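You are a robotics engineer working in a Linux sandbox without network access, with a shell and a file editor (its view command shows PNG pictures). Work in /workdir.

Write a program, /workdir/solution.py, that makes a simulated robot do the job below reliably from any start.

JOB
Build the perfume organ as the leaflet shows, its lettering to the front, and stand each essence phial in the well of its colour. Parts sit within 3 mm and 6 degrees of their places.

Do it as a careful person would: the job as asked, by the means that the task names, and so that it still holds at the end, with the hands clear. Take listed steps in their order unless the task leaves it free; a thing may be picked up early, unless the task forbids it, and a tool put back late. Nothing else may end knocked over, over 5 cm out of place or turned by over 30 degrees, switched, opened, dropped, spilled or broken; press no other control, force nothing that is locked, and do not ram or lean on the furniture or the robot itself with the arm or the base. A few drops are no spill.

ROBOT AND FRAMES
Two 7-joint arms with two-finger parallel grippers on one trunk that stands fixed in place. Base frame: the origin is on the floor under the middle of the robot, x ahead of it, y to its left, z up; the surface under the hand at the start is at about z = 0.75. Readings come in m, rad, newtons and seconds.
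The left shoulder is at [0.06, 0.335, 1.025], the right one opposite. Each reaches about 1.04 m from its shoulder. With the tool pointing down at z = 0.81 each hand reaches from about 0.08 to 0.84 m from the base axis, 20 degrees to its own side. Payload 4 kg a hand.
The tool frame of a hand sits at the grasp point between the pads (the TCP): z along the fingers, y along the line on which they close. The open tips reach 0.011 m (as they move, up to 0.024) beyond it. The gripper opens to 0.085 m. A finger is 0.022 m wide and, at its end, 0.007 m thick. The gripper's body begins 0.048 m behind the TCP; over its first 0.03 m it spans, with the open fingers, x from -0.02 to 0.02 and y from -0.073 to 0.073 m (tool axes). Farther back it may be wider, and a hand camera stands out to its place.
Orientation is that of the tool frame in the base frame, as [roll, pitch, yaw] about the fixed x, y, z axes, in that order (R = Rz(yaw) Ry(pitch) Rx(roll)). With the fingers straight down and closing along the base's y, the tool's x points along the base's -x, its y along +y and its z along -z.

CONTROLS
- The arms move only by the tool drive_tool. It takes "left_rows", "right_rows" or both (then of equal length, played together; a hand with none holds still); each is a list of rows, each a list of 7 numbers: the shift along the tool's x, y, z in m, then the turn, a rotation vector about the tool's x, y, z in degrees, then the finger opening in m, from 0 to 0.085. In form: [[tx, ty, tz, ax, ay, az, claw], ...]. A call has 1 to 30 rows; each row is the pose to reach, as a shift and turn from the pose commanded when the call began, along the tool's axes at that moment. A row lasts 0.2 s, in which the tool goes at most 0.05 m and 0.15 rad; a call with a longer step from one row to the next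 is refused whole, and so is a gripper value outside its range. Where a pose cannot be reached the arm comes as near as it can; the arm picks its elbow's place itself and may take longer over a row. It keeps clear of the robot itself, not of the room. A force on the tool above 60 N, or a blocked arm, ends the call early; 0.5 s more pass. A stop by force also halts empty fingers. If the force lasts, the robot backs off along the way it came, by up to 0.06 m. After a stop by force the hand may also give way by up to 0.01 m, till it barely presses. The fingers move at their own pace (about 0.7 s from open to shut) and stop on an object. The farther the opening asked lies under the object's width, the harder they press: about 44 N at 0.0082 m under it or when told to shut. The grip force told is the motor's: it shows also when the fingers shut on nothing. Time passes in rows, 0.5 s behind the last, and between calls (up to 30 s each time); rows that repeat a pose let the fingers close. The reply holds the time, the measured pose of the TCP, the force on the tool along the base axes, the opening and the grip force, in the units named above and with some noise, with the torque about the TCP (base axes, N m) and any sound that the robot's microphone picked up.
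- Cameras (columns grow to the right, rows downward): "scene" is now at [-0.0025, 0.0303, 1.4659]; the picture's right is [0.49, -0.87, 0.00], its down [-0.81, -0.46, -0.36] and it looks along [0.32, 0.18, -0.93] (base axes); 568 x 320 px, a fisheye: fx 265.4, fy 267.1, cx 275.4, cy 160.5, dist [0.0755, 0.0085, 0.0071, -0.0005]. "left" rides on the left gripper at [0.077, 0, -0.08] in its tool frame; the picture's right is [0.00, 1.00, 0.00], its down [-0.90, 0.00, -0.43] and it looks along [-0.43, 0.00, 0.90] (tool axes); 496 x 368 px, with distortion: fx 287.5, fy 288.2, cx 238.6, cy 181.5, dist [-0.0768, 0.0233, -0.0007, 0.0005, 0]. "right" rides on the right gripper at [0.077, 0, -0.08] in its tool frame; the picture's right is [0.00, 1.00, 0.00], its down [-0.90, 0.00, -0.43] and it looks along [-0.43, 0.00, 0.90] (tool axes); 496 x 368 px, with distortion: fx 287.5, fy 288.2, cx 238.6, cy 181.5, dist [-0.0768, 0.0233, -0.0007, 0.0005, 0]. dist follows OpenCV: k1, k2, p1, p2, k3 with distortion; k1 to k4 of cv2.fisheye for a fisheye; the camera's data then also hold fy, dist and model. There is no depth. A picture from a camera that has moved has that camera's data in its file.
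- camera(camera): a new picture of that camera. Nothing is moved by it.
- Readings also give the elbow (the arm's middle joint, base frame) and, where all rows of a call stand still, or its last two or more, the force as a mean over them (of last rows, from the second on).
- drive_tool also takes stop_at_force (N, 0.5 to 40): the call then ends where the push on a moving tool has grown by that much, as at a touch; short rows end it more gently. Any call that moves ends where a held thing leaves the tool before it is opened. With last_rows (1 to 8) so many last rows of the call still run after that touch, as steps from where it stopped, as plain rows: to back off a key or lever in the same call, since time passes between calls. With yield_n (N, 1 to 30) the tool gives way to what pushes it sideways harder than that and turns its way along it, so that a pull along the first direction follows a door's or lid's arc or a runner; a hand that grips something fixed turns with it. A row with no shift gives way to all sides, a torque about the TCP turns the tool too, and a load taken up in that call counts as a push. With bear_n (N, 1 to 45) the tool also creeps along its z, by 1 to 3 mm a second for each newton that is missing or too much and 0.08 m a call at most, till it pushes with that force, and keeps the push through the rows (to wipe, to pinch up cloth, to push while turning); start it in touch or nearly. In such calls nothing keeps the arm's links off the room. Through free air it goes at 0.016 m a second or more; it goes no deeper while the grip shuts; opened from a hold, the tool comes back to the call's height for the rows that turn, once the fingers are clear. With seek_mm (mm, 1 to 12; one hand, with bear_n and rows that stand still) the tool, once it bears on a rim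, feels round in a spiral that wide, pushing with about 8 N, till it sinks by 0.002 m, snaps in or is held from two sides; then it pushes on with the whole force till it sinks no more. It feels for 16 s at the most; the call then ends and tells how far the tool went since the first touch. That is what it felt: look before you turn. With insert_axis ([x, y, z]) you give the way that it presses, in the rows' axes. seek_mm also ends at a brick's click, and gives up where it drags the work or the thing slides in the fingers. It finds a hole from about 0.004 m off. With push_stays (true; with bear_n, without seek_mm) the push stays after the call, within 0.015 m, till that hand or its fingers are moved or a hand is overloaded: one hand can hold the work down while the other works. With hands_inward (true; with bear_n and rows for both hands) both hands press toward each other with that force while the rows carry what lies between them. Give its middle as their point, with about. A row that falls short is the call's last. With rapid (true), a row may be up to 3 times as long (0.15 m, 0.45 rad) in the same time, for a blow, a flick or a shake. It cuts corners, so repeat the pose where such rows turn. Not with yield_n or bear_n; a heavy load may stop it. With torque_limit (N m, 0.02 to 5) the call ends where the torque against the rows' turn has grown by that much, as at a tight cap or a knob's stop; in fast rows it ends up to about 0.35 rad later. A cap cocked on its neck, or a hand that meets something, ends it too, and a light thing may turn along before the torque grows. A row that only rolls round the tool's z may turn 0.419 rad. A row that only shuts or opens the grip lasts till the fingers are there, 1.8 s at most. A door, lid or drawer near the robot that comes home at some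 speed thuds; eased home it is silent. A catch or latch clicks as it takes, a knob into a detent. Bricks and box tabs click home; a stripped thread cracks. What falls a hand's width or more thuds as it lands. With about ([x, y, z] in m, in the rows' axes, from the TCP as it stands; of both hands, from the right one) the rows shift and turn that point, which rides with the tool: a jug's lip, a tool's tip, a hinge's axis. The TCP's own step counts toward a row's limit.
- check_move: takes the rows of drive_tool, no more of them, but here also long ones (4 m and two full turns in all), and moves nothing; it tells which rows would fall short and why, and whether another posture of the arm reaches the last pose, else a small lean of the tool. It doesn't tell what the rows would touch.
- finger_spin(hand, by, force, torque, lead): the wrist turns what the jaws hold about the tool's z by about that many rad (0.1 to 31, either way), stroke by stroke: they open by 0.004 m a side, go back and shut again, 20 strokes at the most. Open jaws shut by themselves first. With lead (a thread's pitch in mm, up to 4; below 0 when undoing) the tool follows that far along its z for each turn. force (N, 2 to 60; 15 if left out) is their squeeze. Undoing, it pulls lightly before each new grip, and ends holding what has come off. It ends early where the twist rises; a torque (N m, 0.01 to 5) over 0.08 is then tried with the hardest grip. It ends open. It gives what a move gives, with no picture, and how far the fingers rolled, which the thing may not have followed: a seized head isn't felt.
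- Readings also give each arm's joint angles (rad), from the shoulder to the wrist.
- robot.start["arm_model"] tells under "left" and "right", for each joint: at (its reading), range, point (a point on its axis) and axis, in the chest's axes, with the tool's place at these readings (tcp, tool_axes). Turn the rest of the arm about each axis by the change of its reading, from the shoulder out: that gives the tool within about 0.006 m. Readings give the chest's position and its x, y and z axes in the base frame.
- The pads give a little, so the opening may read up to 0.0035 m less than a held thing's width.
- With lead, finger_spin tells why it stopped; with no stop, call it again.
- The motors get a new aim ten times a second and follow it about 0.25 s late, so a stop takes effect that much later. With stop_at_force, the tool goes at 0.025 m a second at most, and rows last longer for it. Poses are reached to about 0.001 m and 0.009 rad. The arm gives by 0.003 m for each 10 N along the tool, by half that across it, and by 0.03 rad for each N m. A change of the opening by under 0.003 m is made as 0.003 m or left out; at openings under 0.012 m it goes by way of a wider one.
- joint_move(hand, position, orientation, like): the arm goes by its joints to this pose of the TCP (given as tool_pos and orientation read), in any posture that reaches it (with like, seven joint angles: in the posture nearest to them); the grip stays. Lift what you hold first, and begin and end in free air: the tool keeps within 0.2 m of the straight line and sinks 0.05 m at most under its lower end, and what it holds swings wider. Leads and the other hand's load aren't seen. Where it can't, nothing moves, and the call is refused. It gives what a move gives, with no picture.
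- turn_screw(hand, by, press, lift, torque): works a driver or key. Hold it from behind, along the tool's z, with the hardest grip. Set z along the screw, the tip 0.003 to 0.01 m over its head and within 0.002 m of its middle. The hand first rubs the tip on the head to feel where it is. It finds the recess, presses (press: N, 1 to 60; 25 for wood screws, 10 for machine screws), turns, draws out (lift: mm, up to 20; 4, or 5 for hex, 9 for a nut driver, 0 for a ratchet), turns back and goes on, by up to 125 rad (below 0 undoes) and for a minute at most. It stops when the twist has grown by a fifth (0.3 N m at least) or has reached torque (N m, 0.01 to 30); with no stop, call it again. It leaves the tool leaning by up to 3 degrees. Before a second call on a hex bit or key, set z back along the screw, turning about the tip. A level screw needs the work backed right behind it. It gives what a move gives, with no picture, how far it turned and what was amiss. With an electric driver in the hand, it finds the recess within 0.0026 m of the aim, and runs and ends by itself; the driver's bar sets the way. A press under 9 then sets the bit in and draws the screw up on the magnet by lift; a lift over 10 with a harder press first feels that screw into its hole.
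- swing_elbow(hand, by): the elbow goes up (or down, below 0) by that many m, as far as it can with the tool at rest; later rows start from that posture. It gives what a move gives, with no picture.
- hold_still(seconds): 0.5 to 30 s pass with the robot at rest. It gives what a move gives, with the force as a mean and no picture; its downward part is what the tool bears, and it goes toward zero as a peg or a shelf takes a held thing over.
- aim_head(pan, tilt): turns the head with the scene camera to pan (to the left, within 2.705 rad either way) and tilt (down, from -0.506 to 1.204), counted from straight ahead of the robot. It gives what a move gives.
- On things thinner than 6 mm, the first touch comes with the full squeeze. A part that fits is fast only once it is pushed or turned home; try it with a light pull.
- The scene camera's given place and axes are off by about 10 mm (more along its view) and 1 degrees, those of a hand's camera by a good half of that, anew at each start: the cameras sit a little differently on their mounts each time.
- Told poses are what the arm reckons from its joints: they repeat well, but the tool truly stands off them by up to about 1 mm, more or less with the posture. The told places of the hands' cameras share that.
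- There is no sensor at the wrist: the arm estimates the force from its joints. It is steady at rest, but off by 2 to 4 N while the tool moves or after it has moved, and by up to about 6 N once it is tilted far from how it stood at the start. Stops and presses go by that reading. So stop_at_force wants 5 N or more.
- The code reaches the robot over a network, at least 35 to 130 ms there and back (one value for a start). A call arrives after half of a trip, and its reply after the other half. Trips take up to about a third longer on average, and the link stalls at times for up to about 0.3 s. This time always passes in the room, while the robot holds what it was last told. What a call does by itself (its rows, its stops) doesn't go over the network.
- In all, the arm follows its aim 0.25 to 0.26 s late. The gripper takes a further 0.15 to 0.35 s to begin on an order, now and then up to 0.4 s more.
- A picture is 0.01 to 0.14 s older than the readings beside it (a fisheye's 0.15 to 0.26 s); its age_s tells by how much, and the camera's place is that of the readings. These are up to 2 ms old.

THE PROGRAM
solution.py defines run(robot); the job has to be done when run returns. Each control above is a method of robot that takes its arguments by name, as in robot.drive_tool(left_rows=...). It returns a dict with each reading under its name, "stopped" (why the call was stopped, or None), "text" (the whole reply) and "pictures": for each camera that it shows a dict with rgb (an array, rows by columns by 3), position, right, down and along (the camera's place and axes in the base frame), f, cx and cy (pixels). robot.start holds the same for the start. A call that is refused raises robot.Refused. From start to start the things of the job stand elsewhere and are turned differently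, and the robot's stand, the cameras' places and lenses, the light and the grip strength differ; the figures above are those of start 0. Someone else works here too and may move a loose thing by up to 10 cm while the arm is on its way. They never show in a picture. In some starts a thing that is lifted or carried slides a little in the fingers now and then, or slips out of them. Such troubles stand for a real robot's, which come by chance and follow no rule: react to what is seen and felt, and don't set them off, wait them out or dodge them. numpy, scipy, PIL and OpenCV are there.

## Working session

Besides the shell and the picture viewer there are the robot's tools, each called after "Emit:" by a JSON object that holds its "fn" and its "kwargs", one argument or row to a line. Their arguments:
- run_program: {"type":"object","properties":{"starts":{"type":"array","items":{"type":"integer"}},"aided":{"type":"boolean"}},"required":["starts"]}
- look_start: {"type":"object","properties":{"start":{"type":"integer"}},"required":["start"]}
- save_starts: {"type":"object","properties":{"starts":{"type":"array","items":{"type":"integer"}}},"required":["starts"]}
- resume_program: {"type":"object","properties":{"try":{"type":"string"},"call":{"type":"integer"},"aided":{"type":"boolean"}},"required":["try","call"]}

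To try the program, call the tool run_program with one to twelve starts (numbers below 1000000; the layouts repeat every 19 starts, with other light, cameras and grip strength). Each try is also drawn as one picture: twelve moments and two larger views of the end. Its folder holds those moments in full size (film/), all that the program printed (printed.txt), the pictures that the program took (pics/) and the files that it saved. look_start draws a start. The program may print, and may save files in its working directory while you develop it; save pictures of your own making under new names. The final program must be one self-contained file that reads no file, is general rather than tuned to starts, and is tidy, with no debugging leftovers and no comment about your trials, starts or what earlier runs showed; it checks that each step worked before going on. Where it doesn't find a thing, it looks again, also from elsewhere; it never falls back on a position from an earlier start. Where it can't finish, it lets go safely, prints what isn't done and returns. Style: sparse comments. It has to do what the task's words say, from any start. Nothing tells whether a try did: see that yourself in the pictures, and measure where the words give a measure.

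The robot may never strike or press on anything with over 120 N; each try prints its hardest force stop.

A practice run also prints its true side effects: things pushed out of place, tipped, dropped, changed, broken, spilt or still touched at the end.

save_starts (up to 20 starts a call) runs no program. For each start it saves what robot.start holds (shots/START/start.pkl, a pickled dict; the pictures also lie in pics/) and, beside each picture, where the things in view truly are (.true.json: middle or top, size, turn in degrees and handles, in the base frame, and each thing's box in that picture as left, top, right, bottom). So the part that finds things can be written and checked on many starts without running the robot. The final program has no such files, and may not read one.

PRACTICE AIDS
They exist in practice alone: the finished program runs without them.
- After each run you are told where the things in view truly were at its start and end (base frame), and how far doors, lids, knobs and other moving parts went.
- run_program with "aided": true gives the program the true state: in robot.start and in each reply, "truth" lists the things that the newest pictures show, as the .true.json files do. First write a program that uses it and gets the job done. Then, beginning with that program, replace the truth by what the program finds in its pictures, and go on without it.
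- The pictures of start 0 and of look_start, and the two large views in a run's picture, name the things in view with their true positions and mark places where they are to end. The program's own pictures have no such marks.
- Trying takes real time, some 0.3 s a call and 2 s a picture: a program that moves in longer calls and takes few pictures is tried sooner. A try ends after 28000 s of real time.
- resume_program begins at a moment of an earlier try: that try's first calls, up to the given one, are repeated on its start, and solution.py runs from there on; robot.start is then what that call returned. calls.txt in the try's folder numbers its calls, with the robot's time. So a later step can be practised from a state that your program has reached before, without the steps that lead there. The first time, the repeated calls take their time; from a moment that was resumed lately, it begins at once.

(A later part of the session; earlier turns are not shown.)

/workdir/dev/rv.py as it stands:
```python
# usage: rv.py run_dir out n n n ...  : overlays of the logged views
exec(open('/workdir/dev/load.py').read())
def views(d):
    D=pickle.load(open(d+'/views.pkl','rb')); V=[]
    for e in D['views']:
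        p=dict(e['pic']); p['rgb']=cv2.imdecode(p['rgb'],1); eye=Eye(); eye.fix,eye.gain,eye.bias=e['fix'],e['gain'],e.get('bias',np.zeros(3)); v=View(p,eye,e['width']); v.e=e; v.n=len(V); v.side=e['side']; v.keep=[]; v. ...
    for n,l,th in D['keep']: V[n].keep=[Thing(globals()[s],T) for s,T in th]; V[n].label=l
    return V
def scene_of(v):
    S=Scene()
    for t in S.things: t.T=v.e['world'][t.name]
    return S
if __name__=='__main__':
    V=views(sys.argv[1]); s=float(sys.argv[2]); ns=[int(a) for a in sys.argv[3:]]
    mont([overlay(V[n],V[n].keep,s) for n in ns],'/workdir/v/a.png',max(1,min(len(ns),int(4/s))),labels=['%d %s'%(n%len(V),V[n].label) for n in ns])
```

```bash
cd /workdir && cat src/f_joints.py src/g_arm.py src/h_grips.py
```

```text
# ---------------------------------------------------------------- the arms

DOWN = np.diag([-1.0, 1.0, -1.0])
OPEN = 0.085
SHOULDERS = 0.67                # how far apart they are
SWIVEL = 18                     # by how many degrees an easy posture has the elbow leaning outward
EASY = 140                      # the left hand's heading in the middle of its wrist's range
HOVER = 0.07                    # how far above a grip the hand stops to look


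def aimed(heading, tilt=0.0):
    """Tool axes for a hand whose camera faces this heading; tilt tips the fingers that way."""
    return turn(Z, heading) @ turn(Y, -tilt) @ DOWN


def watching(point, distance, R):
    """The tool pose with axes R whose camera has the point in the middle of its picture."""
    return pose(point - R @ apply(MOUNT, distance * Z), R)


def between(A, B, lap=0, step=0.04, angle=0.12):
    """Poses from A to B, going lap further times round the vertical."""
    D = B[:3, :3] @ A[:3, :3].T
    twist = np.degrees(np.arctan2(D[1, 0] - D[0, 1], D[0, 0] + D[1, 1])) + 360 * lap
    swing = rotvec(A[:3, :3].T @ turn(Z, -twist) @ B[:3, :3])
    way = B[:3, 3] - A[:3, 3]
    count = max(1, int(np.ceil(max(norm(way) / step, (abs(np.radians(twist)) + norm(swing)) / angle))))
    return [pose(A[:3, 3] + s * way, turn(Z, s * twist) @ A[:3, :3] @ Rotation.from_rotvec(s * swing).as_matrix())
            for s in np.arange(1, count + 1) / count]


class Joints:
    """The arm's chain, to foresee which ways of the tool it can follow."""

    def __init__(self, model, chest, sign):
        self.sign = sign
        self.zero, self.range = np.array(model['at']), np.array(model['range'])
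        self.points = apply(chest, model['point'])
        self.axes = unit(np.array(model['axis']) @ chest[:3, :3].T)
        self.tool = chest @ pose(model['tcp'], Rotation.from_matrix(np.transpose(model['tool_axes'])).as_matrix())

    def chain(self, q):
        turns = Rotation.from_rotvec(self.axes * (q - self.zero)[:, None]).as_matrix()
        T, axes, points = np.eye(4), [], []
        for R, axis, point in zip(turns, self.axes, self.points):
            axes.append(T[:3, :3] @ axis)
            points.append(apply(T, point))
            T = T @ pose(point - R @ point, R)
        return T @ self.tool, np.array(axes), np.array(points)

    def forward(self, q):
        T, axes, points = self.chain(q)
        return T, np.vstack([np.cross(axes, T[:3, 3] - points).T, axes.T])

    def swivel(self, q):
        """By how many degrees the elbow leans outward from its highest place."""
        _, shoulder, _, elbow, _, wrist, _ = self.chain(q)[2]
        side = unit(np.cross(Z, wrist - shoulder))
        up = unit(np.cross(wrist - shoulder, side))
        return np.degrees(np.arctan2(self.sign * side @ (elbow - shoulder), up @ (elbow - shoulder)))

    def wrist(self, T):
        """Where the wrist is from the shoulder, with the tool at pose T."""
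        return T[:3, 3] - 0.3 * T[:3, 2] - self.points[1]

    def ascent(self, T, z):
        """Poses that lead from T to height z: straight up as far as the arm reaches, then in toward the shoulder."""
        wrist, rise = self.wrist(T), max(z - T[2, 3], 0)
        out = norm(wrist[:2])
        lift = np.clip(np.sqrt(max(0.728 ** 2 - out ** 2, 0)) - wrist[2], 0, rise)
        inward = out - np.sqrt(max(0.675 ** 2 - (wrist[2] + rise) ** 2, 0.1))
        return [shifted(T, lift * Z)] + [shifted(T, np.r_[-inward / out * wrist[:2], rise])] * int(inward > 0)

    def posture(self, T):
        """Joint angles for pose T with the elbow leaning a little outward, or None."""
        x, y, _ = self.wrist(T)
        q = np.array([-self.sign * np.arctan2(y, x) - 0.35, 0.6, -0.5, 1.4, 0.3, 1.4, 0.0])
        start = self.forward(q)[0]
        for target in between(start, T, step=0.08, angle=0.3) + [T] * 5:
            F, J = self.forward(q)
            lean = self.swivel(q)
            slope = [(self.swivel(q + 1e-4 * e) - lean) / 1e-4 for e in np.eye(7)[:4]] + [0] * 3
            error = np.r_[change(F, target), np.clip(SWIVEL - lean, -10, 10)]
            J = np.vstack([J, slope])
            q = q + J.T @ np.linalg.solve(J @ J.T + 1e-4 * np.eye(7), error)
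        q = np.radians(wrap(np.degrees(q)))
        return q if norm(error[:6]) < 0.002 and self.room(q) > 0.06 else None

    def room(self, q):
        return min((q - self.range[:, 0]).min(), (self.range[:, 1] - q).min())

    def follow(self, q, poses, margin):
        """The last joint angles on this way, or None unless the joints keep this margin to their ends."""
        for target in poses:
            for _ in range(3):
                T, J = self.forward(q)
                error = change(T, target)
                q = q + J.T @ np.linalg.solve(J @ J.T + 1e-4 * np.eye(6), error)
            if norm(error[:3]) > 0.002 or self.room(q) < margin:
                return None
        return q

    def legs(self, q, corners):
        """The legs of a way through the corner poses that the joints can follow, or None."""
        legs, margin = [], 0.06 if self.room(q) > 0.06 else self.room(q) - 0.1
        for A, B in zip(corners, corners[1:]):
            for lap in (0, 1, -1) if norm(rotvec(inverse(A) @ B)) > 0.1 else (0,):
                leg = between(A, B, lap)
                end = self.follow(q, leg, margin)
                if end is not None:
                    break
            else:
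                return None
            legs, q = legs + [leg], end
        return legs

    def perch(self, T, z):
        """A pose near T at height z, with the tool upright, in which the joints have room to all sides."""
        x, y = np.clip(T[:2, 3] * [1, self.sign], (0.38, 0.05), (0.48, 0.45))
        return pose([x, y * self.sign, z], aimed(yaw_of(T) + 180))

    def detours(self, A, B):
        """Lists of poses to pass between A and B, for ever more awkward turns of the tool."""
        half = between(A, B, step=norm(B[:3, 3] - A[:3, 3]) / 1.5 + MM, angle=10)[0]
        inner = shifted(half, X * (0.42 - half[0, 3] + 0.3 * half[0, 2]))
        hub = pose(self.perch(half, half[2, 3])[:3, 3], aimed(EASY * self.sign))
        return [], [inner], [hub], [self.perch(A, A[2, 3]), hub, self.perch(B, B[2, 3])]


def route(room, bodies, joints, q, start, end):
    """The lowest clear way up, across and down for the hand and its load, which may sag (shapes, poses on the tool)."""
    def clear(T):
        return all(room.leeway(shape, T @ at) > margin for (shape, at), margin in zip(bodies, (0.018, 0.035)))

    for detour in range(4):
        for top in np.arange(min(start[2, 3], end[2, 3], 1.2), 1.21, 0.02):
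            up, down = joints.ascent(start, top), joints.ascent(end, top)
            corners = [*up, *joints.detours(up[-1], down[-1])[detour], *down[::-1]]
            if all(map(clear, corners)):
                legs = joints.legs(q, [start, *corners, end])
                if legs is None or any(room.gap(bodies[0][0], T) < 0 for T in legs[-1]):
                    break
                if all(clear(T) for leg in legs[1:-1] for T in leg):
                    route.detour = detour  # DBG
                    return [T for leg in legs for T in leg]
    return None


SHORT = 'it cannot get there'


class Trouble(Exception):
    """A step did not go as planned; point, if given, is where to look anew."""

    def __init__(self, what, point=None):
        super().__init__(what)
        self.point = point


class Arm:
    def __init__(self, robot, side):
        self.robot, self.side, self.sign = robot, side, 1 if side == 'left' else -1
        start = robot.start
        chest = pose(start['chest position'], np.transpose(start['chest axes']))
        self.joints = Joints(start['arm_model'][side], chest, self.sign)
        self.eye = Eye()
        self.slant = np.zeros(6)        # how the camera's told pose differs from the tool's readings
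        self.note(start)
        self.aim, self.doubt, self.claw = self.told, 0.3, OPEN     # the pose last commanded, as far as known
        self.looks = 0
        self.held, self.grip = None, None
        self.hold, self.origin = None, None     # the held part's pose in the tool's frame, and where it can go back to

    def note(self, reply):
        def read(name):
            return np.array(reply[f'{self.side}_{name}'])
        self.told = pose(read('tool_pos'), Rotation.from_euler('xyz', read('orientation')).as_matrix())
        self.T = moved(self.told, self.slant)
        self.q, self.force, self.width = read('joint angles'), read('contact_force'), float(read('width'))

    def correct(self, by):
        """Takes into account that the tool stands off its readings by this much."""
        self.eye.bias = self.eye.bias + by
        self.slant[:3] += by

    def play(self, poses, claw=None, **options):
        """Drives through the poses; returns why the arm stopped early, if it did."""
        self.claw = self.claw if claw is None else float(np.clip(claw, 0, OPEN))
        for first in range(0, len(poses), 24):
            part = [moved(T, -self.slant) for T in poses[first:first + 24]]
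            rows = [[*d[:3], *np.degrees(d[3:]), self.claw] for d in (offset(self.aim, T) for T in part)]
            try:
                reply = self.robot.drive_tool(**{f'{self.side}_rows': np.array(rows).tolist()}, **options)
            except self.robot.Refused as refusal:
                raise Trouble(f'a move of the {self.side} arm was refused: {refusal}') from None
            self.note(reply)
            miss = offset(part[-1], self.told)
            if reply['stopped'] or 'bear_n' in options or norm(miss[:3]) > 0.012 or norm(miss[3:]) > 0.06:
                self.aim, self.doubt = self.told, 3.0
                self.check_hold('left the tool' in str(reply['stopped']))
                return reply['stopped'] or SHORT
            self.doubt += 3.0 * (norm(miss[:3]) > 0.003)
            share = self.doubt / (self.doubt + 1) * (norm(self.force) < 6)
            self.aim, self.doubt = nudged(part[-1], share * miss), (1 - share) * self.doubt + 0.003
            self.check_hold()
        return None

    def check_hold(self, gone=False):
        if self.held:
            self.held.T = self.T @ self.hold
        if self.held and (gone or self.width < self.grip.width - 0.0045):
            part, self.held = self.held, None
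            part.T = part.last = None
            self.fingers(self.grip.opening)
            raise Trouble(f'the {part.name} slipped out of the fingers', self.T[:3, 3])

    def drive(self, poses, retreat=False):
        """Drives through the poses; with retreat, it goes back the way it came if that fails."""
        way = [self.goal, self.goal, *poses]
        stopped = self.play(poses)
        if stopped and retreat:
            last = np.argmin([norm(change(self.T, T) * [1, 1, 1, 0.3, 0.3, 0.3]) for T in way[1:]])
            self.play(between(self.goal, way[last], step=0.012) + way[last::-1])
        if stopped:
            raise Trouble(f'the {self.side} arm stopped: {stopped}')

    def strain(self, T):
        """How awkward the tool pose is for this arm."""
        wrist = self.joints.wrist(T)
        stretch, heading = norm(wrist), wrap(yaw_of(T) + 180 - EASY * self.sign)
        beside = norm(wrist[:2] + [0, self.sign * SHOULDERS])        # from the other shoulder
        if stretch > 0.722 or norm(wrist[:2]) < 0.14 or beside < 0.12 or T[2, 2] > -0.4:
            return np.inf
        return (np.interp(stretch, (0.62, 0.69, 0.722), (0, 1.4, 4.5)) + np.interp(beside, (0.12, 0.17), (1.5, 0))
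                + (heading / 170) ** 4 + (T[2, 2] + 1) * 3)

    def reaches(self, T, room=0.0):
        q = self.joints.posture(T) if self.strain(T) < np.inf else None
        return q is not None and self.joints.room(q) > room

    @property
    def hand(self):
        return Thing(hand_shape(max(self.claw, self.width)), self.T)

    @property
    def goal(self):
        return moved(self.aim, self.slant)

    def line(self, T, step=0.012):
        self.drive(between(self.goal, T, step=step))

    def sink(self, T, step=0.003, force=7, up=Z):
        """Goes down to T, or to a touch; any shift aside is made at once."""
        drop = (self.goal - T)[:3, 3] @ up
        above = shifted(T, max(drop - 0.0015, 0) * up)
        return self.play(between(self.goal, above, step=0.003) + between(above, T, step=step), stop_at_force=force)

    def rise(self, by):
        self.line(shifted(self.goal, by * Z))

    def fingers(self, claw):
        self.play([self.goal], claw)

    def unwind(self, T):
        """Goes to T by the joints, into an easy posture; for free air only."""
        q = self.joints.posture(T)
        if q is None:
            return
        T = moved(T, -self.slant)
        try:
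            self.note(self.robot.joint_move(hand=self.side, position=T[:3, 3].tolist(), like=q.tolist(),
                                            orientation=Rotation.from_matrix(T[:3, :3]).as_euler('xyz').tolist()))
        except self.robot.Refused:
            return
        self.aim, self.doubt = self.told, 1.0
        self.check_hold()

    def look(self, exact=False):
        """exact: after a move straight up or down, which leaves the arm on its commanded pose."""
        view = View(self.robot.camera(camera=self.side)['pictures'][self.side], self.eye, self.width)
        self.looks += 1
        seen(self, view)  # DBG
        self.slant += change(self.T, view.tool) / min(self.looks, 5)
        self.T = view.tool
        if exact:
            self.aim, self.doubt = moved(self.T, -self.slant), 0.0
        return view


# ---------------------------------------------------------------- grips

# T: the tool in the part's frame; sunk: the fingers go into the part's own wells
Grip = collections.namedtuple('Grip', 'T width opening cost sunk', defaults=[False])
PAD = 0.008                     # from a finger's tip to the middle of its pad
SLIGHT = (0, 15, -15, 30, -30, 42)


def grips(rest, point, width, headings, tilts=SLIGHT, cost=0.0):
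    """Roomy and narrow grips with the pads at this point (mm) of a part that rests so, or just clear of the table."""
    found, width = [], width * MM
    for heading, tilt in itertools.product(headings, tilts):
        R, pads = aimed(heading, tilt), apply(rest, np.array(point) * MM)
        pads[2] = max(pads[2], 2.5 * MM + 0.011 * abs(R[2, 0]) + PAD * abs(R[2, 2]))
        T = inverse(rest) @ pose(pads - (tip_reach(width) - PAD) * R[:, 2], R)
        found += [Grip(T, width, width + play, cost + extra + (tilt / 25) ** 2 + 0.3 * (tilt < 0))
                  for play, extra in ((0.014, 0), (0.007, 1.5))]
    return found


UPRIGHT = np.eye(4)
GRIPS = {
    CHEEK: grips(UPRIGHT, (0, 28, 70), 10, [90], (12, 20, 30, 40, 50)) + grips(UPRIGHT, (0, 0, 38), 10, [90], cost=1.5)
    + grips(UPRIGHT, (0, 71, 142), 10, [90, -90], cost=4)
    + [grip for rest in CHEEK.rests[1:] for z in (118, 145) for grip in grips(rest, (0, 72, z), 18, [0, 180], (0, -20))],
    TIER: [grip for z in (0, 13, 16) for grip in grips(UPRIGHT, (0, 0, z), 44, [0, 180], cost=z / 12)]
    + [grip._replace(opening=0.043, sunk=True) for grip in grips(UPRIGHT, (0, 0, 15), 24, [90, -90], [0], 5.5)[::2]],
    CREST: grips(UPRIGHT, (-32, 0, 30), 12, [0]) + grips(UPRIGHT, (32, 0, 30), 12, [180])
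    + [grip for rest in (CREST.rests[1], CREST.rests[1] @ HALF_TURN) for x in (-76, -50, 50, 76)
       for grip in grips(rest, (x, 0, 23), 46, [0, 180], (0, 20, -20), abs(x) / 100)],
    PHIAL: grips(UPRIGHT, (0, 0, 51), 20, [0], SLIGHT + (55,))
    + grips(PHIAL.rests[1], (0, 0, 50), 20, [90], (-35, -45, -55)) + grips(PHIAL.rests[1], (0, 0, 20), 25, [90, -90])
    + grips(PHIAL.rests[1], (0, 0, PHIAL_TOP / 2), PHIAL_TOP, [0, 180], cost=2),
    POT: grips(UPRIGHT, (0, 0, 21), 24, [0], (0, 15, -15)) + grips(UPRIGHT, (0, 0, 23.5), 24, [0], (30, -30, 42, 55))
    + grips(POT.rests[1], (0, 0, 23.5), 24, [90], (-35, -45)) + grips(POT.rests[1], (0, 0, 16), 24, [90, -90]),
}
SPINS = [pose(R=turn(Z, angle)) for angle in range(0, 360, 30)]

# pick, place: poses of the part, which for a round one include how it is spun
Plan = collections.namedtuple('Plan', 'arm grip pick place cost')


def backed(T, by):
    return shifted(T, -by * T[:3, 2])


def apart(first, second):
    """Whether two hands can take up and leave these grips on one part."""
    def hand(grip, back):
        return Thing(hand_shape(grip.opening), backed(grip.T, back))

    return first.T[:3, 2] @ second.T[:3, 2] < 0.6 and all(
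        hand(first, a).distance(apply(other.T, other.shape.skin)) > 0.012
        for a, b in ((0, 0), (0, 0.035), (0.035, 0)) for other in [hand(second, b)])


class Planner:
    """Chooses the arms and the grips that take a part from where it is to another pose with most room."""

    def __init__(self, scene, arms, part, shunned=()):
        self.arms, self.part, self.room, self.shunned = arms, part, Room(scene, part), shunned
        self.grips = sorted(GRIPS[part.shape], key=lambda grip: grip.cost)

    def crowding(self, at, grip):
        """How tight it is for the open hand to come down on the part at this pose."""
        T, hand, shape = at @ grip.T, hand_shape(grip.opening), self.part.shape
        shut = hand_shape(grip.width)
        if min(apply(T, shut.corners)[:, 2].min() - bottom(shape, at), self.room.gap(shut, T)) < 1.5 * MM:
            return np.inf
        least = FAR
        for up in (0, 0.012, 0.035, HOVER):
            own = FAR if grip.sunk else hand.distance(apply(inverse(shifted(T, up * Z)) @ at, shape.skin))
            least = min(least, self.room.gap(hand, shifted(T, up * Z)), 2 * own)
            if least < 1.5 * MM:
                return np.inf
        raised = shifted(at, 0.016 * Z)
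        return 0.008 / least + 12 * self.room.screened(apply(raised, shape.inner), raised @ grip.T)

    def best(self, arm, at, grip):
        """The cost and the spin of the part that are best for this grip."""
        spins = [at @ spin for spin in SPINS] if self.part.shape.period == 0 else [at]
        best = np.inf, None
        penalty = 3 * sum(plan.arm is arm and np.allclose(plan.grip.T[:3, :3], grip.T[:3, :3]) for plan in self.shunned)
        for strain, T in sorted(((arm.strain(shifted(T @ grip.T, HOVER * Z)), T) for T in spins), key=lambda pair: pair[0]):
            if strain < best[0] and abs((T @ grip.T)[2, 1]) < 0.25:
                snagged = not grip.sunk and bottom(hand_shape(grip.opening), T @ grip.T) < self.part.snag
                cost = strain + penalty + 6 * snagged + self.crowding(T, grip)
                if cost < best[0] and arm.reaches(T @ grip.T):
                    best = cost, T
        return best

    def passable(self, plan):
        start, end = (shifted(T @ plan.grip.T, 0.04 * Z) for T in (plan.pick, plan.place))
        bodies = [(hand_shape(plan.grip.width), np.eye(4)), (self.part.shape, inverse(plan.grip.T))]
        q = plan.arm.joints.posture(start)
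        return q is not None and route(self.room, bodies, plan.arm.joints, q, start, end) is not None

    def direct(self, end):
        """One plan that does it, as a list; empty if there is none."""
        found, least = [], np.inf
        for grip, arm in itertools.product(self.grips, self.arms):
            if grip.cost + 1.5 < least:
                first, pick = self.best(arm, self.part.T, grip)
                second, place = self.best(arm, end, grip) if pick is not None else (np.inf, None)
                plan = Plan(arm, grip, pick, place, grip.cost + first + second)
                if plan.cost < least and self.passable(plan):
                    found, least = [plan], plan.cost
        return found

    def handed(self, end):
        """Two plans that pass the part from hand to hand in the air; empty if there are none."""
        def options(at):
            return [Plan(arm, grip, T, T, grip.cost + cost) for grip, arm in itertools.product(self.grips, self.arms)
                    for cost, T in [self.best(arm, at, grip)] if T is not None]

        pairs = [(a, b) for a, b in itertools.product(options(self.part.T), options(end)) if a.arm is not b.arm]
        for giving, taking in sorted(pairs, key=lambda pair: pair[0].cost + pair[1].cost)[:200]:
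            for T in itertools.islice(self.meetings(giving, taking), 3 * apart(giving.grip, taking.grip)):
                plans = [giving._replace(place=T), taking._replace(pick=T)]
                if all(map(self.passable, plans)):
                    return plans
        return []

    def meetings(self, giving, taking):
        """Poses of the part, low and in free air, at which both hands slant down to it from their own sides."""
        a, b, shape = giving.grip.T[:3, 2], taking.grip.T[:3, 2], self.part.shape
        across, up = -giving.arm.sign * unit(a - b), -unit(a + b)
        for z, x, y, yaw in itertools.product(np.arange(0.92, 1.13, 0.04), (0.42, 0.34, 0.5), (0, -0.12, 0.12), (0, 25, -25)):
            R = turn(Z, yaw) @ np.array([np.cross(across, up), across, up])
            T = pose([x, y, z] - R @ shape.ball[0], R)
            tools = [(plan, backed(T @ plan.grip.T, back)) for plan in (giving, taking) for back in (0, HOVER)]
            if (self.room.leeway(shape, T) > 0.03
                    and all(self.room.leeway(hand_shape(plan.grip.opening), tool) > 0.03 for plan, tool in tools)
                    and all(plan.arm.reaches(tool, 0.25) for plan, tool in tools)):
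                yield T
```

```bash
cd /workdir && cat src/i_moves.py src/j_job.py src/k_job.py
```

```text
# ---------------------------------------------------------------- getting about and looking

SURVEY = [(0.36, -0.36), (0.52, -0.40), (0.60, -0.24), (0.40, -0.16), (0.34, 0.0), (0.54, 0.0)]
MIDDLE = 0.1                    # the y about which the left arm mirrors the survey
WOOD_SPOTS = np.array([(x, y, BOARD) for x in range(-90, 91, 10) for y in range(-60, 101, 10)]) * MM


class Workshop:
    def __init__(self, robot):
        self.robot, self.scene = robot, Scene()
        self.arms = [Arm(robot, 'right'), Arm(robot, 'left')]

    def other(self, arm):
        return self.arms[arm is self.arms[0]]

    def route(self, arm, end):
        room = Room(self.scene, arm.held, hands=[self.other(arm).hand])
        bodies = [(arm.hand.shape, np.eye(4))] + [(part.shape, arm.hold) for part in [arm.held] if part]
        return route(room, bodies, arm.joints, arm.q, arm.goal, end)

    def travel(self, arm, end):
        """Takes the hand to this pose; returns whether there was a way."""
        if not self.other(arm).held or arm.held:
            self.park(self.other(arm))
        return self.reach(arm, end)

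    def reach(self, arm, end):
        way = self.route(arm, end)
        if way is None or abs(arm.joints.swivel(arm.q) - SWIVEL) > (55 if arm.held else 22):
            self.unwind(arm)
            way = self.route(arm, end)
        if way is not None:
            self.follow(arm, way)
        return way is not None

    def follow(self, arm, way):
        try:
            arm.drive(way, retreat=True)
        except Trouble as trouble:
            if SHORT in str(trouble):
                self.wriggle(arm, lambda: False)
            raise

    def wriggle(self, arm, free):
        """Out of a tight spot the hand feels its way up, then rights the tool, until it is free."""
        upright = aimed(yaw_of(arm.goal) + 180)
        for up, R in ((0.04, arm.goal[:3, :3]), (0.1, upright), (0, upright)):
            if arm.goal[2, 3] > 1.1 or free():
                return
            dbg(' NOTE escape', arm.side, arm.goal[:3, 3] * 1000)  # DBG
            arm.play(between(arm.goal, pose(arm.goal[:3, 3] + up * Z, R), step=0.005), stop_at_force=10)

    def unwind(self, arm):
        """High above the table, brings the arm into an easy posture."""
        high = arm.joints.perch(arm.goal, 1.13)
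        self.wriggle(arm, lambda: self.route(arm, high) is not None)
        way = self.route(arm, high)
        if way is not None:
            self.follow(arm, way)
            dbg(' NOTE unwind', arm.side, arm.held.name) if arm.held else 0  # DBG
            arm.unwind(high)

    def park(self, arm):
        spot = pose([0.42, 0.56 * arm.sign, 1.12], aimed(180))
        if norm(arm.T[:3, 3] - spot[:3, 3]) > 0.03 and not self.reach(arm, spot):
            raise Trouble(f'the {arm.side} arm finds no way aside')

    def inspect(self, arm, point, distance, headings):
        """Pictures of a point from several sides."""
        views, room = [], Room(self.scene)
        for heading in headings:
            for farther, tilt in itertools.product((0, 0.03, 0.07, 0.12, 0.18), (0, -20, 20, 35)):
                T = watching(point, distance + farther, aimed(heading * arm.sign, tilt))
                if arm.strain(T) < 4 and room.leeway(hand_shape(OPEN), T) > 0.02 and arm.reaches(T):
                    if self.travel(arm, T):
                        views.append(arm.look())
                    break
        return views

    def sweep(self, arm, shift=0.0):
        """Pictures of this arm's side of the table, from straight above."""
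        views, R = [], aimed(90 * arm.sign, -25)
        for x, y in SURVEY:
            eye = np.array([x + shift, MIDDLE - y if arm.sign > 0 else y, 1.2])
            if self.travel(arm, pose(eye - R @ MOUNT[:3, 3], R)):
                views.append(arm.look())
        return views

    def acquaint(self, arm):
        """Pictures of this arm's side and of the base, and the base's pose in each; they calibrate its camera."""
        views, base, height = [], self.scene.base, self.scene.level
        for shift in (0.0, 0.08, -0.08):
            views += self.sweep(arm, shift)
            near = find_base(views, height)
            if near is not None:
                views += self.inspect(arm, near[:3, 3] + 0.02 * Z, 0.4, (20, 110, 190, 260))
                sightings = {view: inverse(view.T) @ found.T for view in views for found in base_near(view, near, height)}
                base.T = level(near)
                if calibrate(arm.eye, base, sightings) > 4:
                    woods = [view.colour(apply(base.T, WOOD_SPOTS)) for view in sightings]
                    arm.eye.gain = BASE_RGB / np.median([wood for wood in woods if wood is not None], 0)
                    return views, sightings
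        raise Trouble('the base is not found')

    def survey(self):
        """Finds everything, and calibrates both hand cameras on the base."""
        scene, base, views, sightings = self.scene, self.scene.base, [], {}
        for arm in self.arms:
            own, sightings[arm] = self.acquaint(arm)
            views += own
        scene.level = base.T[2, 3]
        scene.search(views)
        places = {}
        for arm in self.arms[::-1]:
            for view in self.inspect(arm, base.T[:3, 3] + 0.02 * Z, 0.21, (260, 190, 110, 20)):
                sightings[arm][view] = inverse(view.T) @ base.T
            calibrate(arm.eye, base, sightings[arm])
            dbg('cal', arm.side, len(sightings[arm]), offset(np.eye(4), arm.eye.fix) * 1000, base.T[:3, 3] * 1000, yaw_of(base.T))  # DBG
            places[arm] = base.T[:3, 3]
        for arm in self.arms:
            gap = places[self.other(arm)] - places[arm]
            if norm(gap) < 4 * MM:
                arm.correct(gap / 2)
                base.T = pose(places[arm] + gap / 2, base.T[:3, :3])
        scene.level = base.T[2, 3]

# ---------------------------------------------------------------- handling the parts

# how far a part sinks into its seat
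DEPTH = {CHEEK: 9 * MM, TIER: 12 * MM, CREST: 12 * MM, PHIAL: 12 * MM, POT: 8 * MM}
# how far above its grip the finger tips are still clear of a part
BRINK = {CHEEK: 0.04, TIER: 0.022, CREST: 0.032, PHIAL: 0.023, POT: 0.055}
FIRM = (0.001, 0.001, 0.001, 0.002, 0.006, 0.002)
TIPPED = (0.001, 0.001, 0.001, 0.002, 0.04, 0.002)
SLID = (0.006, 0.001, 0.006, 0.003, 0.15, 0.003)
SEATED = (0.0015, 0.0015, 0.0005, 0.001, 0.001, 0.005)
STAIRS = cheek_shape(sides=())      # a held cheek's sides are lost against the channel behind it


def slides(shape):
    """Ways in which a part may have slid between the pads; a tall, flat one can go far and still be held."""
    depths = range(0, {CHEEK: 30, CREST: 18}.get(shape, 6) + 1, 6)
    return [pose([x * MM, 0, z * MM], turn(Y, angle)) for x in (-5, 0, 5) for z in depths for angle in (-14, -7, 0, 7, 14)]


class Fitter(Workshop):
    def __init__(self, robot):
        super().__init__(robot)
        self.doubted, self.misses = set(), collections.Counter()

    def sight(self, arm, part, earlier=(), exact=True):
        """Looks whether the part is still there and measures it anew; returns the pictures that agree on it."""
        scene, views, hands = self.scene, [arm.look(exact)], [self.other(arm).hand]
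        T = scene.confirm(part, views, hands)
        if T is None:
            point = part.middle
            scene.put(part, None)
            raise Trouble(f'the {part.name} is not where it was', point)
        if earlier and norm(change(part.T, T)[:2]) < 2 * MM:
            views += earlier
            T = fit(part.shape, part.T, views, scene.known(part) + hands, STANDING).T
        part.T = T
        return views

    def check_neighbours(self, part, view):
        """A loose thing that has left its place may now stand in the hand's way."""
        scene = self.scene
        for thing in scene.known(part, scene.leaflet, scene.base):
            near = norm(thing.middle - part.middle) < 0.14 + thing.shape.ball[1]
            if near and not thing.placed and (thing, part) not in self.doubted and scene.shown(thing, view):
                found = fit(thing.shape, thing.T, [view], scene.known(thing), STANDING, reaches=WIDE)
                dbg('    nb', thing.name, view.n, '%.2f' % found.support, found.count)  # DBG
                if found.support < 0.33 and found.count > 40:
                    self.doubted.add((thing, part))
                    raise Trouble(f'the {thing.name} is not where it was', thing.middle)

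    def grasp(self, part, plan, up=Z):
        """Closes the fingers on the part, coming down the direction up."""
        arm, grip = plan.arm, plan.grip

        def tool(height):
            return shifted(part.T @ grip.T, height * up)

        if not self.travel(arm, tool(HOVER)):
            raise Trouble(f'no way to the {part.name}')
        arm.fingers(grip.opening)
        start, views = arm.goal, self.sight(arm, part, exact=False)
        self.check_neighbours(part, views[0])
        try:
            arm.line(tool(BRINK[part.shape]), 0.015)
            start, views = arm.goal, self.sight(arm, part, views)
            if arm.sink(tool(0), up=up):
                if (arm.T - tool(0))[:3, 3] @ up > 3 * MM:
                    part.snag = bottom(arm.hand.shape, arm.T) + 2 * MM
                    raise Trouble(f'the fingers meet something at the {part.name}', part.middle)
                arm.line(shifted(arm.T, 3 * MM * up))
            self.sight(arm, part, views)
            arm.fingers(0)
            dbg(' grip %.1f' % (arm.width * 1000), arm.force)  # DBG
            if abs(arm.width - grip.width + 0.001) > 0.003:
                arm.fingers(grip.opening)
                raise Trouble(f'the {part.name} is not in the fingers', part.middle)
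        except Trouble:
            arm.play(between(arm.goal, start, step=0.012))
            raise
        # The pads centre the part and square it up.
        slip = offset(part.T @ grip.T, arm.T) * [1, 0, 1, 0, 1, 0]
        arm.held, arm.grip, arm.hold = part, grip, inverse(nudged(grip.T, slip))

    def pick(self, part, plan):
        part.T = plan.pick
        self.grasp(part, plan)
        plan.arm.origin, part.snag = part.T, 0.0
        plan.arm.line(shifted(plan.arm.goal, 0.03 * Z), 0.008)

    def gauge(self, arm, spread=FIRM, exact=True):
        """Looks how the held part sits in the fingers, where it may have slid."""
        view, part = arm.look(exact), arm.held
        shape = STAIRS if part.shape is CHEEK and arm.hold[0, 1] < -0.5 else part.shape
        found = refit(shape, view.tool @ arm.hold, [view], self.scene.known(part), spread, SLID,
                      [view.tool @ slide @ arm.hold for slide in slides(part.shape)], view.tool)
        d = offset(view.tool, found.T @ inverse(arm.hold)) * 1000  # DBG
        dbg(' SLID' if norm(d[:3]) > 2 or abs(d[4]) > 20 else ' hand', view.n, '%.2f %.2f %d %s' % (found.support, found.weakest, found.count, d))  # DBG
        part.T, arm.hold = found.T, inverse(view.tool) @ found.T
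        keep(view, part.name + ' held', [part], [])  # DBG
        return view, found

    def hand_over(self, part, giving, taking):
        giver, taker = giving.arm, taking.arm
        if not self.travel(giver, giving.place @ giving.grip.T):
            raise Trouble(f'no way for the {part.name}')
        self.gauge(giver, (0.002, 0.002, 0.002, 0.03, 0.01, 0.004))
        self.grasp(part, taking, -(part.T @ taking.grip.T)[:3, 2])
        giver.held = taker.origin = None
        giver.fingers(giver.grip.opening)
        giver.line(backed(giver.goal, HOVER))

    def place(self, part, plan):
        arm, scene, seat = plan.arm, self.scene, part.on
        spin, depth = pose(R=(inverse(part.home) @ plan.place)[:3, :3]), DEPTH[part.shape]
        room, aside = Room(scene, part), np.zeros(3)
        aside += BIAS(part)  # DBG

        def tool(up, forward=0.0):
            return shifted(part.home @ shifted(spin, aside - forward * Y) @ inverse(arm.hold), up * Z)

        def seated():
            """A long part that catches at one end tips in the fingers while the hand sinks on."""
            if part.shape.period:
                self.gauge(arm, TIPPED, exact=False)
            dbg(' high %.1f' % (1000 * apply(part.T - part.home @ spin, part.shape.corners)[:, 2].max()), offset(part.home @ spin, part.T) * 1000) if part.shape.period else 0  # DBG
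            return apply(part.T - part.home @ spin, part.shape.corners)[:, 2].max() < depth / 2

        def align():
            view, held = self.gauge(arm)
            if held.support < 0.4 and held.count > 70 and not self.misses[part]:
                self.misses[part] += 1
                raise Trouble(f'the {part.name} sits askew in the fingers')
            shape, others = scene.body(seat)
            found = fit(shape, seat.T, [view], others, SEATED)
            dbg(' seat', '%.2f' % found.support, found.count, change(seat.T, found.T) * 1000)  # DBG
            keep(view, part.name + ' place', [part, Thing(seat.shape, found.T)], scene.known())  # DBG
            if found.support < 0.42 and found.count > 20:
                raise Trouble(f'the {seat.name} is not where it was', seat.middle)
            scene.put(seat, found.T)
            if min(room.gap(hand_shape(arm.grip.opening), tool(up)) for up in (0, depth, 0.03)) < 0.5 * MM:
                raise Trouble(f'the {part.name} has slid too far in the fingers')

        wide = 0.008 * (part.shape is TIER)     # to come down clear of the step behind it
        if not self.travel(arm, tool(depth + 0.05, wide)):
            raise Trouble(f'no way for the {part.name}')
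        for attempt in range(4):
            arm.line(tool(depth + 0.035, wide))
            align()
            arm.drive(between(arm.goal, tool(depth + 0.02), step=0.012, angle=0.06))
            arm.sink(tool(depth + 0.004))
            align()
            arm.sink(tool(-0.003), step=MM, force=6)
            o = offset(tool(0) @ arm.hold, arm.T @ arm.hold) * 1000  # DBG
            done = seated()
            dbg(' in' if done else ' BLOCKED', o, arm.force, str(self.robot.stop)[:18])  # DBG
            if not done and (attempt or part.shape not in (TIER, CREST)):
                arm.play([arm.goal] * 3, bear_n=6, seek_mm=min(2 + attempt // 2 + self.misses[part], 4), insert_axis=(-arm.T[2, :3]).tolist())
                dbg(' SEEK', offset(tool(0) @ arm.hold, arm.T @ arm.hold) * 1000, arm.force, str(self.robot.stop)[:60])  # DBG
                done = seated()
            if done:
                break
            if part.shape is CHEEK:
                aside -= 0.015 * offset(part.home, part.T)[3] * Y       # away from the end that caught
            arm.rise(0.012)
        else:
            self.misses[part] += 1
            raise Trouble(f'the {part.name} does not go in', seat.middle)
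        self.release(arm, part.home @ spin)
        if not part.placed:
            part.T = part.home @ spin
            raise Trouble(f'the {part.name} needs a look from all sides', part.middle)

    def release(self, arm, T):
        part, arm.held = arm.held, None
        part.T = T
        arm.fingers(arm.grip.opening)
        arm.rise(HOVER)
        self.sight(arm, part)

    def set_down(self, arm, places):
        """Leaves the held part at the first of these poses that the arm gets to; returns whether there was one."""
        T = next((T for T in places if self.travel(arm, shifted(T @ inverse(arm.hold), 0.05 * Z))), None)
        if T is not None:
            arm.line(shifted(T @ inverse(arm.hold), 0.035 * Z))
            self.gauge(arm)
            arm.sink(shifted(T @ inverse(arm.hold), -0.003 * Z), step=0.002, force=6)
            self.release(arm, T)
        return T is not None

    def lower(self, arm):
        """Leaves the held part on whatever is under it."""
        part = arm.held
        arm.sink(shifted(arm.goal, (self.scene.level - 2 * MAT - bottom(part.shape, part.T)) * Z), force=6)
        self.release(arm, part.T)

# ---------------------------------------------------------------- the job

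TRIES = 6
FORECOURT = [(x * MM, -0.092, BOARD * MM) for x in (-60, 60, -110, 110)]      # free places on the base


class Job(Fitter):
    def __init__(self, robot):
        super().__init__(robot)
        self.tries, self.hunts = collections.Counter(), collections.Counter()
        self.shunned = collections.defaultdict(list)
        self.plots, self.spots = [], []         # the level places where tiers and phials have stood

    def relocate(self, point):
        """Looks round a point anew."""
        scene = self.scene
        arm = min(self.arms, key=lambda arm: -arm.sign * (point[1] - MIDDLE / 2))
        spot = np.r_[point[:2], np.clip(point[2] - 0.03, scene.level, scene.level + 0.08)]
        scene.review(self.inspect(arm, spot, 0.3, (20, 70, 110, 160, 200, 290)), around(pose(spot), 0.22))

    def hunt(self, thing):
        """Looks closely where a missing thing was glimpsed and, failing that, over the whole table."""
        dbg(' sweep for', thing.name, thing.lead)  # DBG
        self.hunts[thing] += 1
        if thing.lead is not None:
            self.relocate(thing.lead)
        if thing.T is None:
            shift = (0.08, 0.0, -0.08)[self.hunts[thing] % 3]
            self.scene.review([view for arm in self.arms for view in self.sweep(arm, shift)])

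    def spare_places(self, part):
        """Poses for the part on a free, level spot: standing, or a round one also lying."""
        shape, base, room = part.shape, self.scene.base, Room(self.scene, part)
        # A tier may have overhung the mat's edge; toward the base the mat goes on.
        inward = [(T, offset(T, base.T if base.T is not None else T)[:3]) for T in self.plots]
        spots, rests = [T @ pose(0.15 * way[1] * Y) for T, way in inward], [UPRIGHT, HALF_TURN]
        if base.T is not None and shape is CHEEK:
            spots.append(base.T @ pose(np.array([0, CHANNEL_Y, BOARD]) * MM))
        if not shape.period:
            spots = [T @ pose(share * way * [1, 1, 0]) for T, way in inward for share in (0.12, 0.3)] + self.spots
            spots += [base.T @ pose(spot) for spot in FORECOURT if base.T is not None]
            rests = [UPRIGHT] + [pose(R=turn(Z, yaw)) @ shape.rests[1] for yaw in (0, 180, 90, 270)]
        for rest in rests:
            poses = [spot @ shifted(rest, -apply(rest, shape.ball[0]) * [1, 1, 0]) for spot in spots]
            gaps = [room.gap(shape, shifted(T, 0.02 * Z)) * (norm(change(part.T, T)[:3]) > 0.03) for T in poses]
            yield from [poses[i] for i in np.argsort(gaps)[::-1][:4] if gaps[i] > 0.015]

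    def loose_near(self, part, poses, reach):
        """The loose phials and pot that come this near to the part at any of these poses, nearest first."""
        points = np.vstack([apply(T, part.shape.skin) for T in poses])
        loose = [other for other in self.scene.known(part) if not other.shape.period and not other.placed]
        return sorted((other for other in loose if other.distance(points) < reach), key=lambda other: other.distance(points))

    def set_aside(self, parts):
        """Moves the first of these that can be moved to a spare place; returns whether there was one."""
        for part in parts:
            planner = Planner(self.scene, self.arms, part, self.shunned[part])
            for T in self.spare_places(part):
                for plan in planner.direct(T):
                    dbg(part.name, 'NOTE aside', plan.arm.side, T[:3, 3] * 1000, 'call', calls())  # DBG
                    self.pick(part, plan)
                    return self.set_down(plan.arm, [plan.place])
        return False

    def fit_part(self, part):
        start, home = part.T, part.home
        in_the_way = self.loose_near(part, [shifted(home, up * Z) for up in (-0.06, -0.03, 0, 0.03)], 2 * MM)
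        if in_the_way:
            if not self.set_aside(in_the_way):
                raise Trouble(f'the {in_the_way[0].name} is in the way', in_the_way[0].middle)
            return
        planner = Planner(self.scene, self.arms, part, self.shunned[part])
        plans = planner.direct(home) or planner.handed(home)
        if not plans:
            if not self.set_aside(self.loose_near(part, [start, home], FAR)[:2] + [part]):
                raise Trouble(f'no grip for the {part.name}', part.middle)
            return
        dbg(part.name, *['%s %.1f' % (plan.arm.side, plan.cost) for plan in plans], 'call', calls())  # DBG
        if part.shape in (TIER, PHIAL) and lean_of(start) < 1 and start[2, 3] < self.scene.level + 3 * MM:
            (self.plots if part.shape is TIER else self.spots).append(start)
        try:
            self.pick(part, plans[0])
            if len(plans) > 1:
                self.hand_over(part, *plans)
            self.place(part, plans[-1])
        except Trouble:
            self.shunned[part] += plans * (part.T is not None)
            raise

    def next_part(self):
        """The part that is due by the leaflet's order, passing over those that were tried too often."""
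        scene = self.scene
        for step in scene.steps:
            due = [part for part in step if part.ready and not part.placed and not scene.bears(part) and self.tries[part] < TRIES]
            if due:
                return min(due, key=lambda part: self.tries[part] // 2)
        return None

    def empty_hands(self):
        for arm in self.arms:
            if arm.held:
                planner = Planner(self.scene, self.arms, arm.held)
                spare = (T for at in self.spare_places(arm.held) for T in planner.best(arm, at, arm.grip)[1:] if T is not None)
                if not self.set_down(arm, itertools.chain([arm.origin] * (arm.origin is not None), spare)):
                    self.lower(arm)

    def build(self):
        scene, doubts, checked, troubles = self.scene, [], None, collections.Counter()
        while max(troubles.values(), default=0) <= TRIES:
            try:
                self.empty_hands()
                while doubts:
                    self.relocate(doubts.pop())
                part = self.next_part()
                lost = [thing for thing in scene.missing() if self.hunts[thing] < (TRIES if thing in (part, scene.base) else 2)]
                if lost:
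                    self.hunt(lost[0])
                elif part is not None:
                    self.tries[part] += 1
                    if part.T is not None:
                        self.fit_part(part)
                elif checked != self.tries and scene.base.T is not None:
                    checked = self.tries.copy()
                    dbg('look over', 'call', calls())  # DBG
                    self.relocate(apply(scene.base.T, [0, 0.02, 0.12]))
                else:
                    return
            except Trouble as trouble:
                dbg('TROUBLE', calls(), trouble.args, self.robot.stop)  # DBG
                print(trouble)
                troubles[str(trouble)] += 1
                doubts += [trouble.point] * (trouble.point is not None)

    def finish(self):
        """Leaves the hands empty and clear, and tells what is not done."""
        for step in (self.empty_hands, *(functools.partial(self.park, arm) for arm in self.arms)):
            try:
                step()
            except Trouble as trouble:
                print(trouble)
        left = [part.name for part in self.scene.parts if not part.placed]
        print('Not in place: ' + ', '.join(left) if left else 'The perfume organ is built and filled.')


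def run(robot):
    job = Job(robot)
    for _ in range(2):
        try:
            job.survey()
        except Trouble as trouble:
            print(trouble)
        else:
            job.build()
            break
    job.finish()
```

```bash
cd /workdir && ls shots | tr '\n' ' '; ls runs | tail -20 | tr '\n' ' '; ls dev; cat dev/t_c8.py; cat dev/t_c5.py; cat dev/dbg.py
```

```text
0 1 10 11 12 13 14 15 16 17 18 2 3 4 5 6 7 8 9 040_start122 040_start123 040_start124 040_start125 040_start126 040_start127 040_start128 041_start121 042_start129 042_start130 042_start131 042_start132 042_start133 042_start134 042_start135 042_start136 042_start137 042_start138 042_start139 042_start140 ba.py
base0.py
cal_l11.pkl
cal_l6.pkl
cal_l7.pkl
cal_r11.pkl
cal_r6.pkl
cal_r7.pkl
ck.py
collect.py
crop.py
dbg.py
drop.py
ends.py
held_ds.py
hl.py
load.py
meas.py
mk.sh
mont.py
ortho.py
rv.py
src_v15
src_v16
src_v17
src_v18
src_v19
src_v20
src_v21
src_v22
stat.py
state.py
sub.py
sum.sh
t1.py
t2.py
t3.py
t4.py
t5.py
t6.py
t7.py
t_board.py
t_c5.py
t_c6.py
t_c7.py
t_c8.py
t_cal.py
t_cal2.py
t_cal3.py
t_cal4.py
t_chan.py
t_ck.py
t_ck2.py
t_ck3.py
t_crest.py
t_crest2.py
t_crest3.py
t_crest4.py
t_crest5.py
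t_drop.py
t_fing.py
t_h1.py
t_h2.py
t_h3.py
t_h4.py
t_h5.py
t_h6.py
t_h7.py
t_h8.py
t_l1.py
t_p10.py
t_p11.py
t_p12.py
t_p13.py
t_p9.py
t_pin.py
t_pl.py
t_plan.py
t_pot.py
t_pot2.py
t_r1.py
t_r2.py
t_r3.py
t_ring.py
t_route.py
t_s2.py
t_s3.py
t_scan.py
t_search.py
t_seat.py
t_unwrap.py
t_w1.py
t_w2.py
t_x.py
x1.py
x2.py
x_servo.py
import pickle,glob,sys
exec(open('/workdir/dev/load.py').read())
np.set_printoptions(precision=1)
for d in sorted(glob.glob('/workdir/runs/042_*')+glob.glob('/workdir/runs/039_*11[456]')):
    D=pickle.load(open(d+'/views.pkl','rb'))['views']
    for s in ('left','right'):
        es=[e for e in D if e['side']==s]
        E=np.array([offset(e['told'],camera_pose(e['pic'])@inverse(MOUNT)) for e in es])*1000
        A=np.vstack([np.hstack([np.eye(3),e['told'][:3,:3].T]) for e in es]); out=[]
        for k in (0,3):
            y=E[:,k:k+3].ravel(); x=np.linalg.lstsq(A,y,rcond=None)[0]; out+=['m',x[:3],'b',x[3:],'res %.2f'%np.std(A@x-y)]
        print(d[-3:],s[0],*out)
exec(open('/workdir/dev/rv.py').read().split("if __name__")[0])
d=sys.argv[1]; V=views(d)
for side in ('right','left'):
    eye=Eye(); vs=[v for v in V[:20] if v.side==side]
    for v in vs: v.eye=eye
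    base=Part('base',BASE); near=find_base(vs[:6],0.759); print(side,near[:3,3]*1000,yaw_of(near),lean_of(near))
    sight={}
    for v in vs:
        for f in base_near(v,near,0.759):
            sight[v]=inverse(v.T)@f.T; print('  ',v.n,'%.2f %d'%(f.support,f.count),f.T[:3,3]*1000,'%.1f %.1f'%(yaw_of(f.T),lean_of(f.T)),'cam z %.3f'%v.T[2,3])
    base.T=level(near); print(calibrate(eye,base,sight),offset(np.eye(4),eye.fix)*1000,base.T[:3,3]*1000)
    for v in vs[:3]:
        tips=fit(v.hand.shape,v.tool,[v],[],[0.005]*3+[1e-5]*3,reaches=(8,4,2)); print('  tips %.2f'%tips.support,tips.count,offset(v.tool,tips.T)[:3]*1000)
    for v in V[20:28]:
        if v.side==side:
            v.eye=eye; sight[v]=inverse(v.T)@base.T
            f=fit(BASE,base.T,[v],[],LOOSE,reaches=(3,2)); g=max((fit(BASE,shifted(base.T,z*Z),[v],[],LOOSE,reaches=WIDE) for z in (-.008,0,.008)),key=merit); print('  near',v.n,'%.2f %d'%(f.support,f.count),f.T[:3,3]*1000,'| %.2f'%g.support,g.T[:3,3]*1000)
    print(calibrate(eye,base,sight),offset(np.eye(4),eye.fix)*1000,base.T[:3,3]*1000)

# ---- development only
import pickle, time, traceback
np.set_printoptions(precision=1,suppress=True,linewidth=200)
_T=[]; _L=[]; _V=[]; _K=[]; _N=[0,0]; _R=[None]
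def dbg(*a): _L.append(' '.join(str(x) for x in a))
def calls(): return _N[0]
def seen(arm,view):
    view.n=len(_V); p=dict(_R[0]); p['rgb']=cv2.imencode('.png',p['rgb'])[1]
    _V.append(dict(side=arm.side,pic=p,width=arm.width,fix=arm.eye.fix,bias=arm.eye.bias,gain=arm.eye.gain,call=_N[0],told=arm.told,q=arm.q,world={t.name:t.T for t in _J[0].scene.things},held=arm.held and arm.held.name,grip=arm.hold))
def keep(view,label,things,others):
    nm={BASE:'BASE',CHEEK:'CHEEK',TIER:'TIER',CREST:'CREST',PHIAL:'PHIAL',POT:'POT',LEAFLET:'LEAFLET'}
    _K.append((view.n,label,[(nm[t.shape],t.T) for t in things]))
class _Spy:
    def __init__(s,r): s.r=r; s.start=r.start; s.Refused=r.Refused; s.truth={}
    def __getattr__(s,n):
        def f(**k):
            rep=getattr(s.r,n)(**k); _N[0]+=1
            if n=='camera': _R[0]=rep['pictures'][k['camera']]
            if 'sound' in rep['text'].lower() or 'thud' in rep['text'].lower(): dbg('  SOUND',_N[0],[l for l in rep['text'].split('\n') if 'sound' in l.lower() or 'thud' in l.lower()])
            if 'out of reach' in rep['text']: dbg('  NOTE SHORT',_N[0],[l for l in rep['text'].split('\n') if 'out of reach' in l])
            s.last=rep; s.stop=rep.get('stopped') if n!='camera' else getattr(s,'stop',None); _T.append((_N[0],n,rep.get('time_s'),rep.get('stopped'),[rep.get(a+b) for a in ('left_','right_') for b in ('tool_pos','width','contact_force')])); _N[1]=rep.get('time_s',_N[1])
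            return rep
        return f
_J=[None]; _init=Job.__init__
def _i(self,robot): _J[0]=self; _init(self,robot)
Job.__init__=_i
_run=run
def run(robot):
    t0=time.time()
    try: _run(_Spy(robot))
    except Exception: dbg(traceback.format_exc()); print(traceback.format_exc()[-600:])
    print('calls',_N[0],'sim',_N[1],'pics',len(_V),'real %.0f'%(time.time()-t0))
    open('log.txt','w').write('\n'.join(_L)+'\n'); pickle.dump(dict(views=_V,keep=_K,calls=_T),open('views.pkl','wb'))
def BIAS(part): return np.zeros(3)
```

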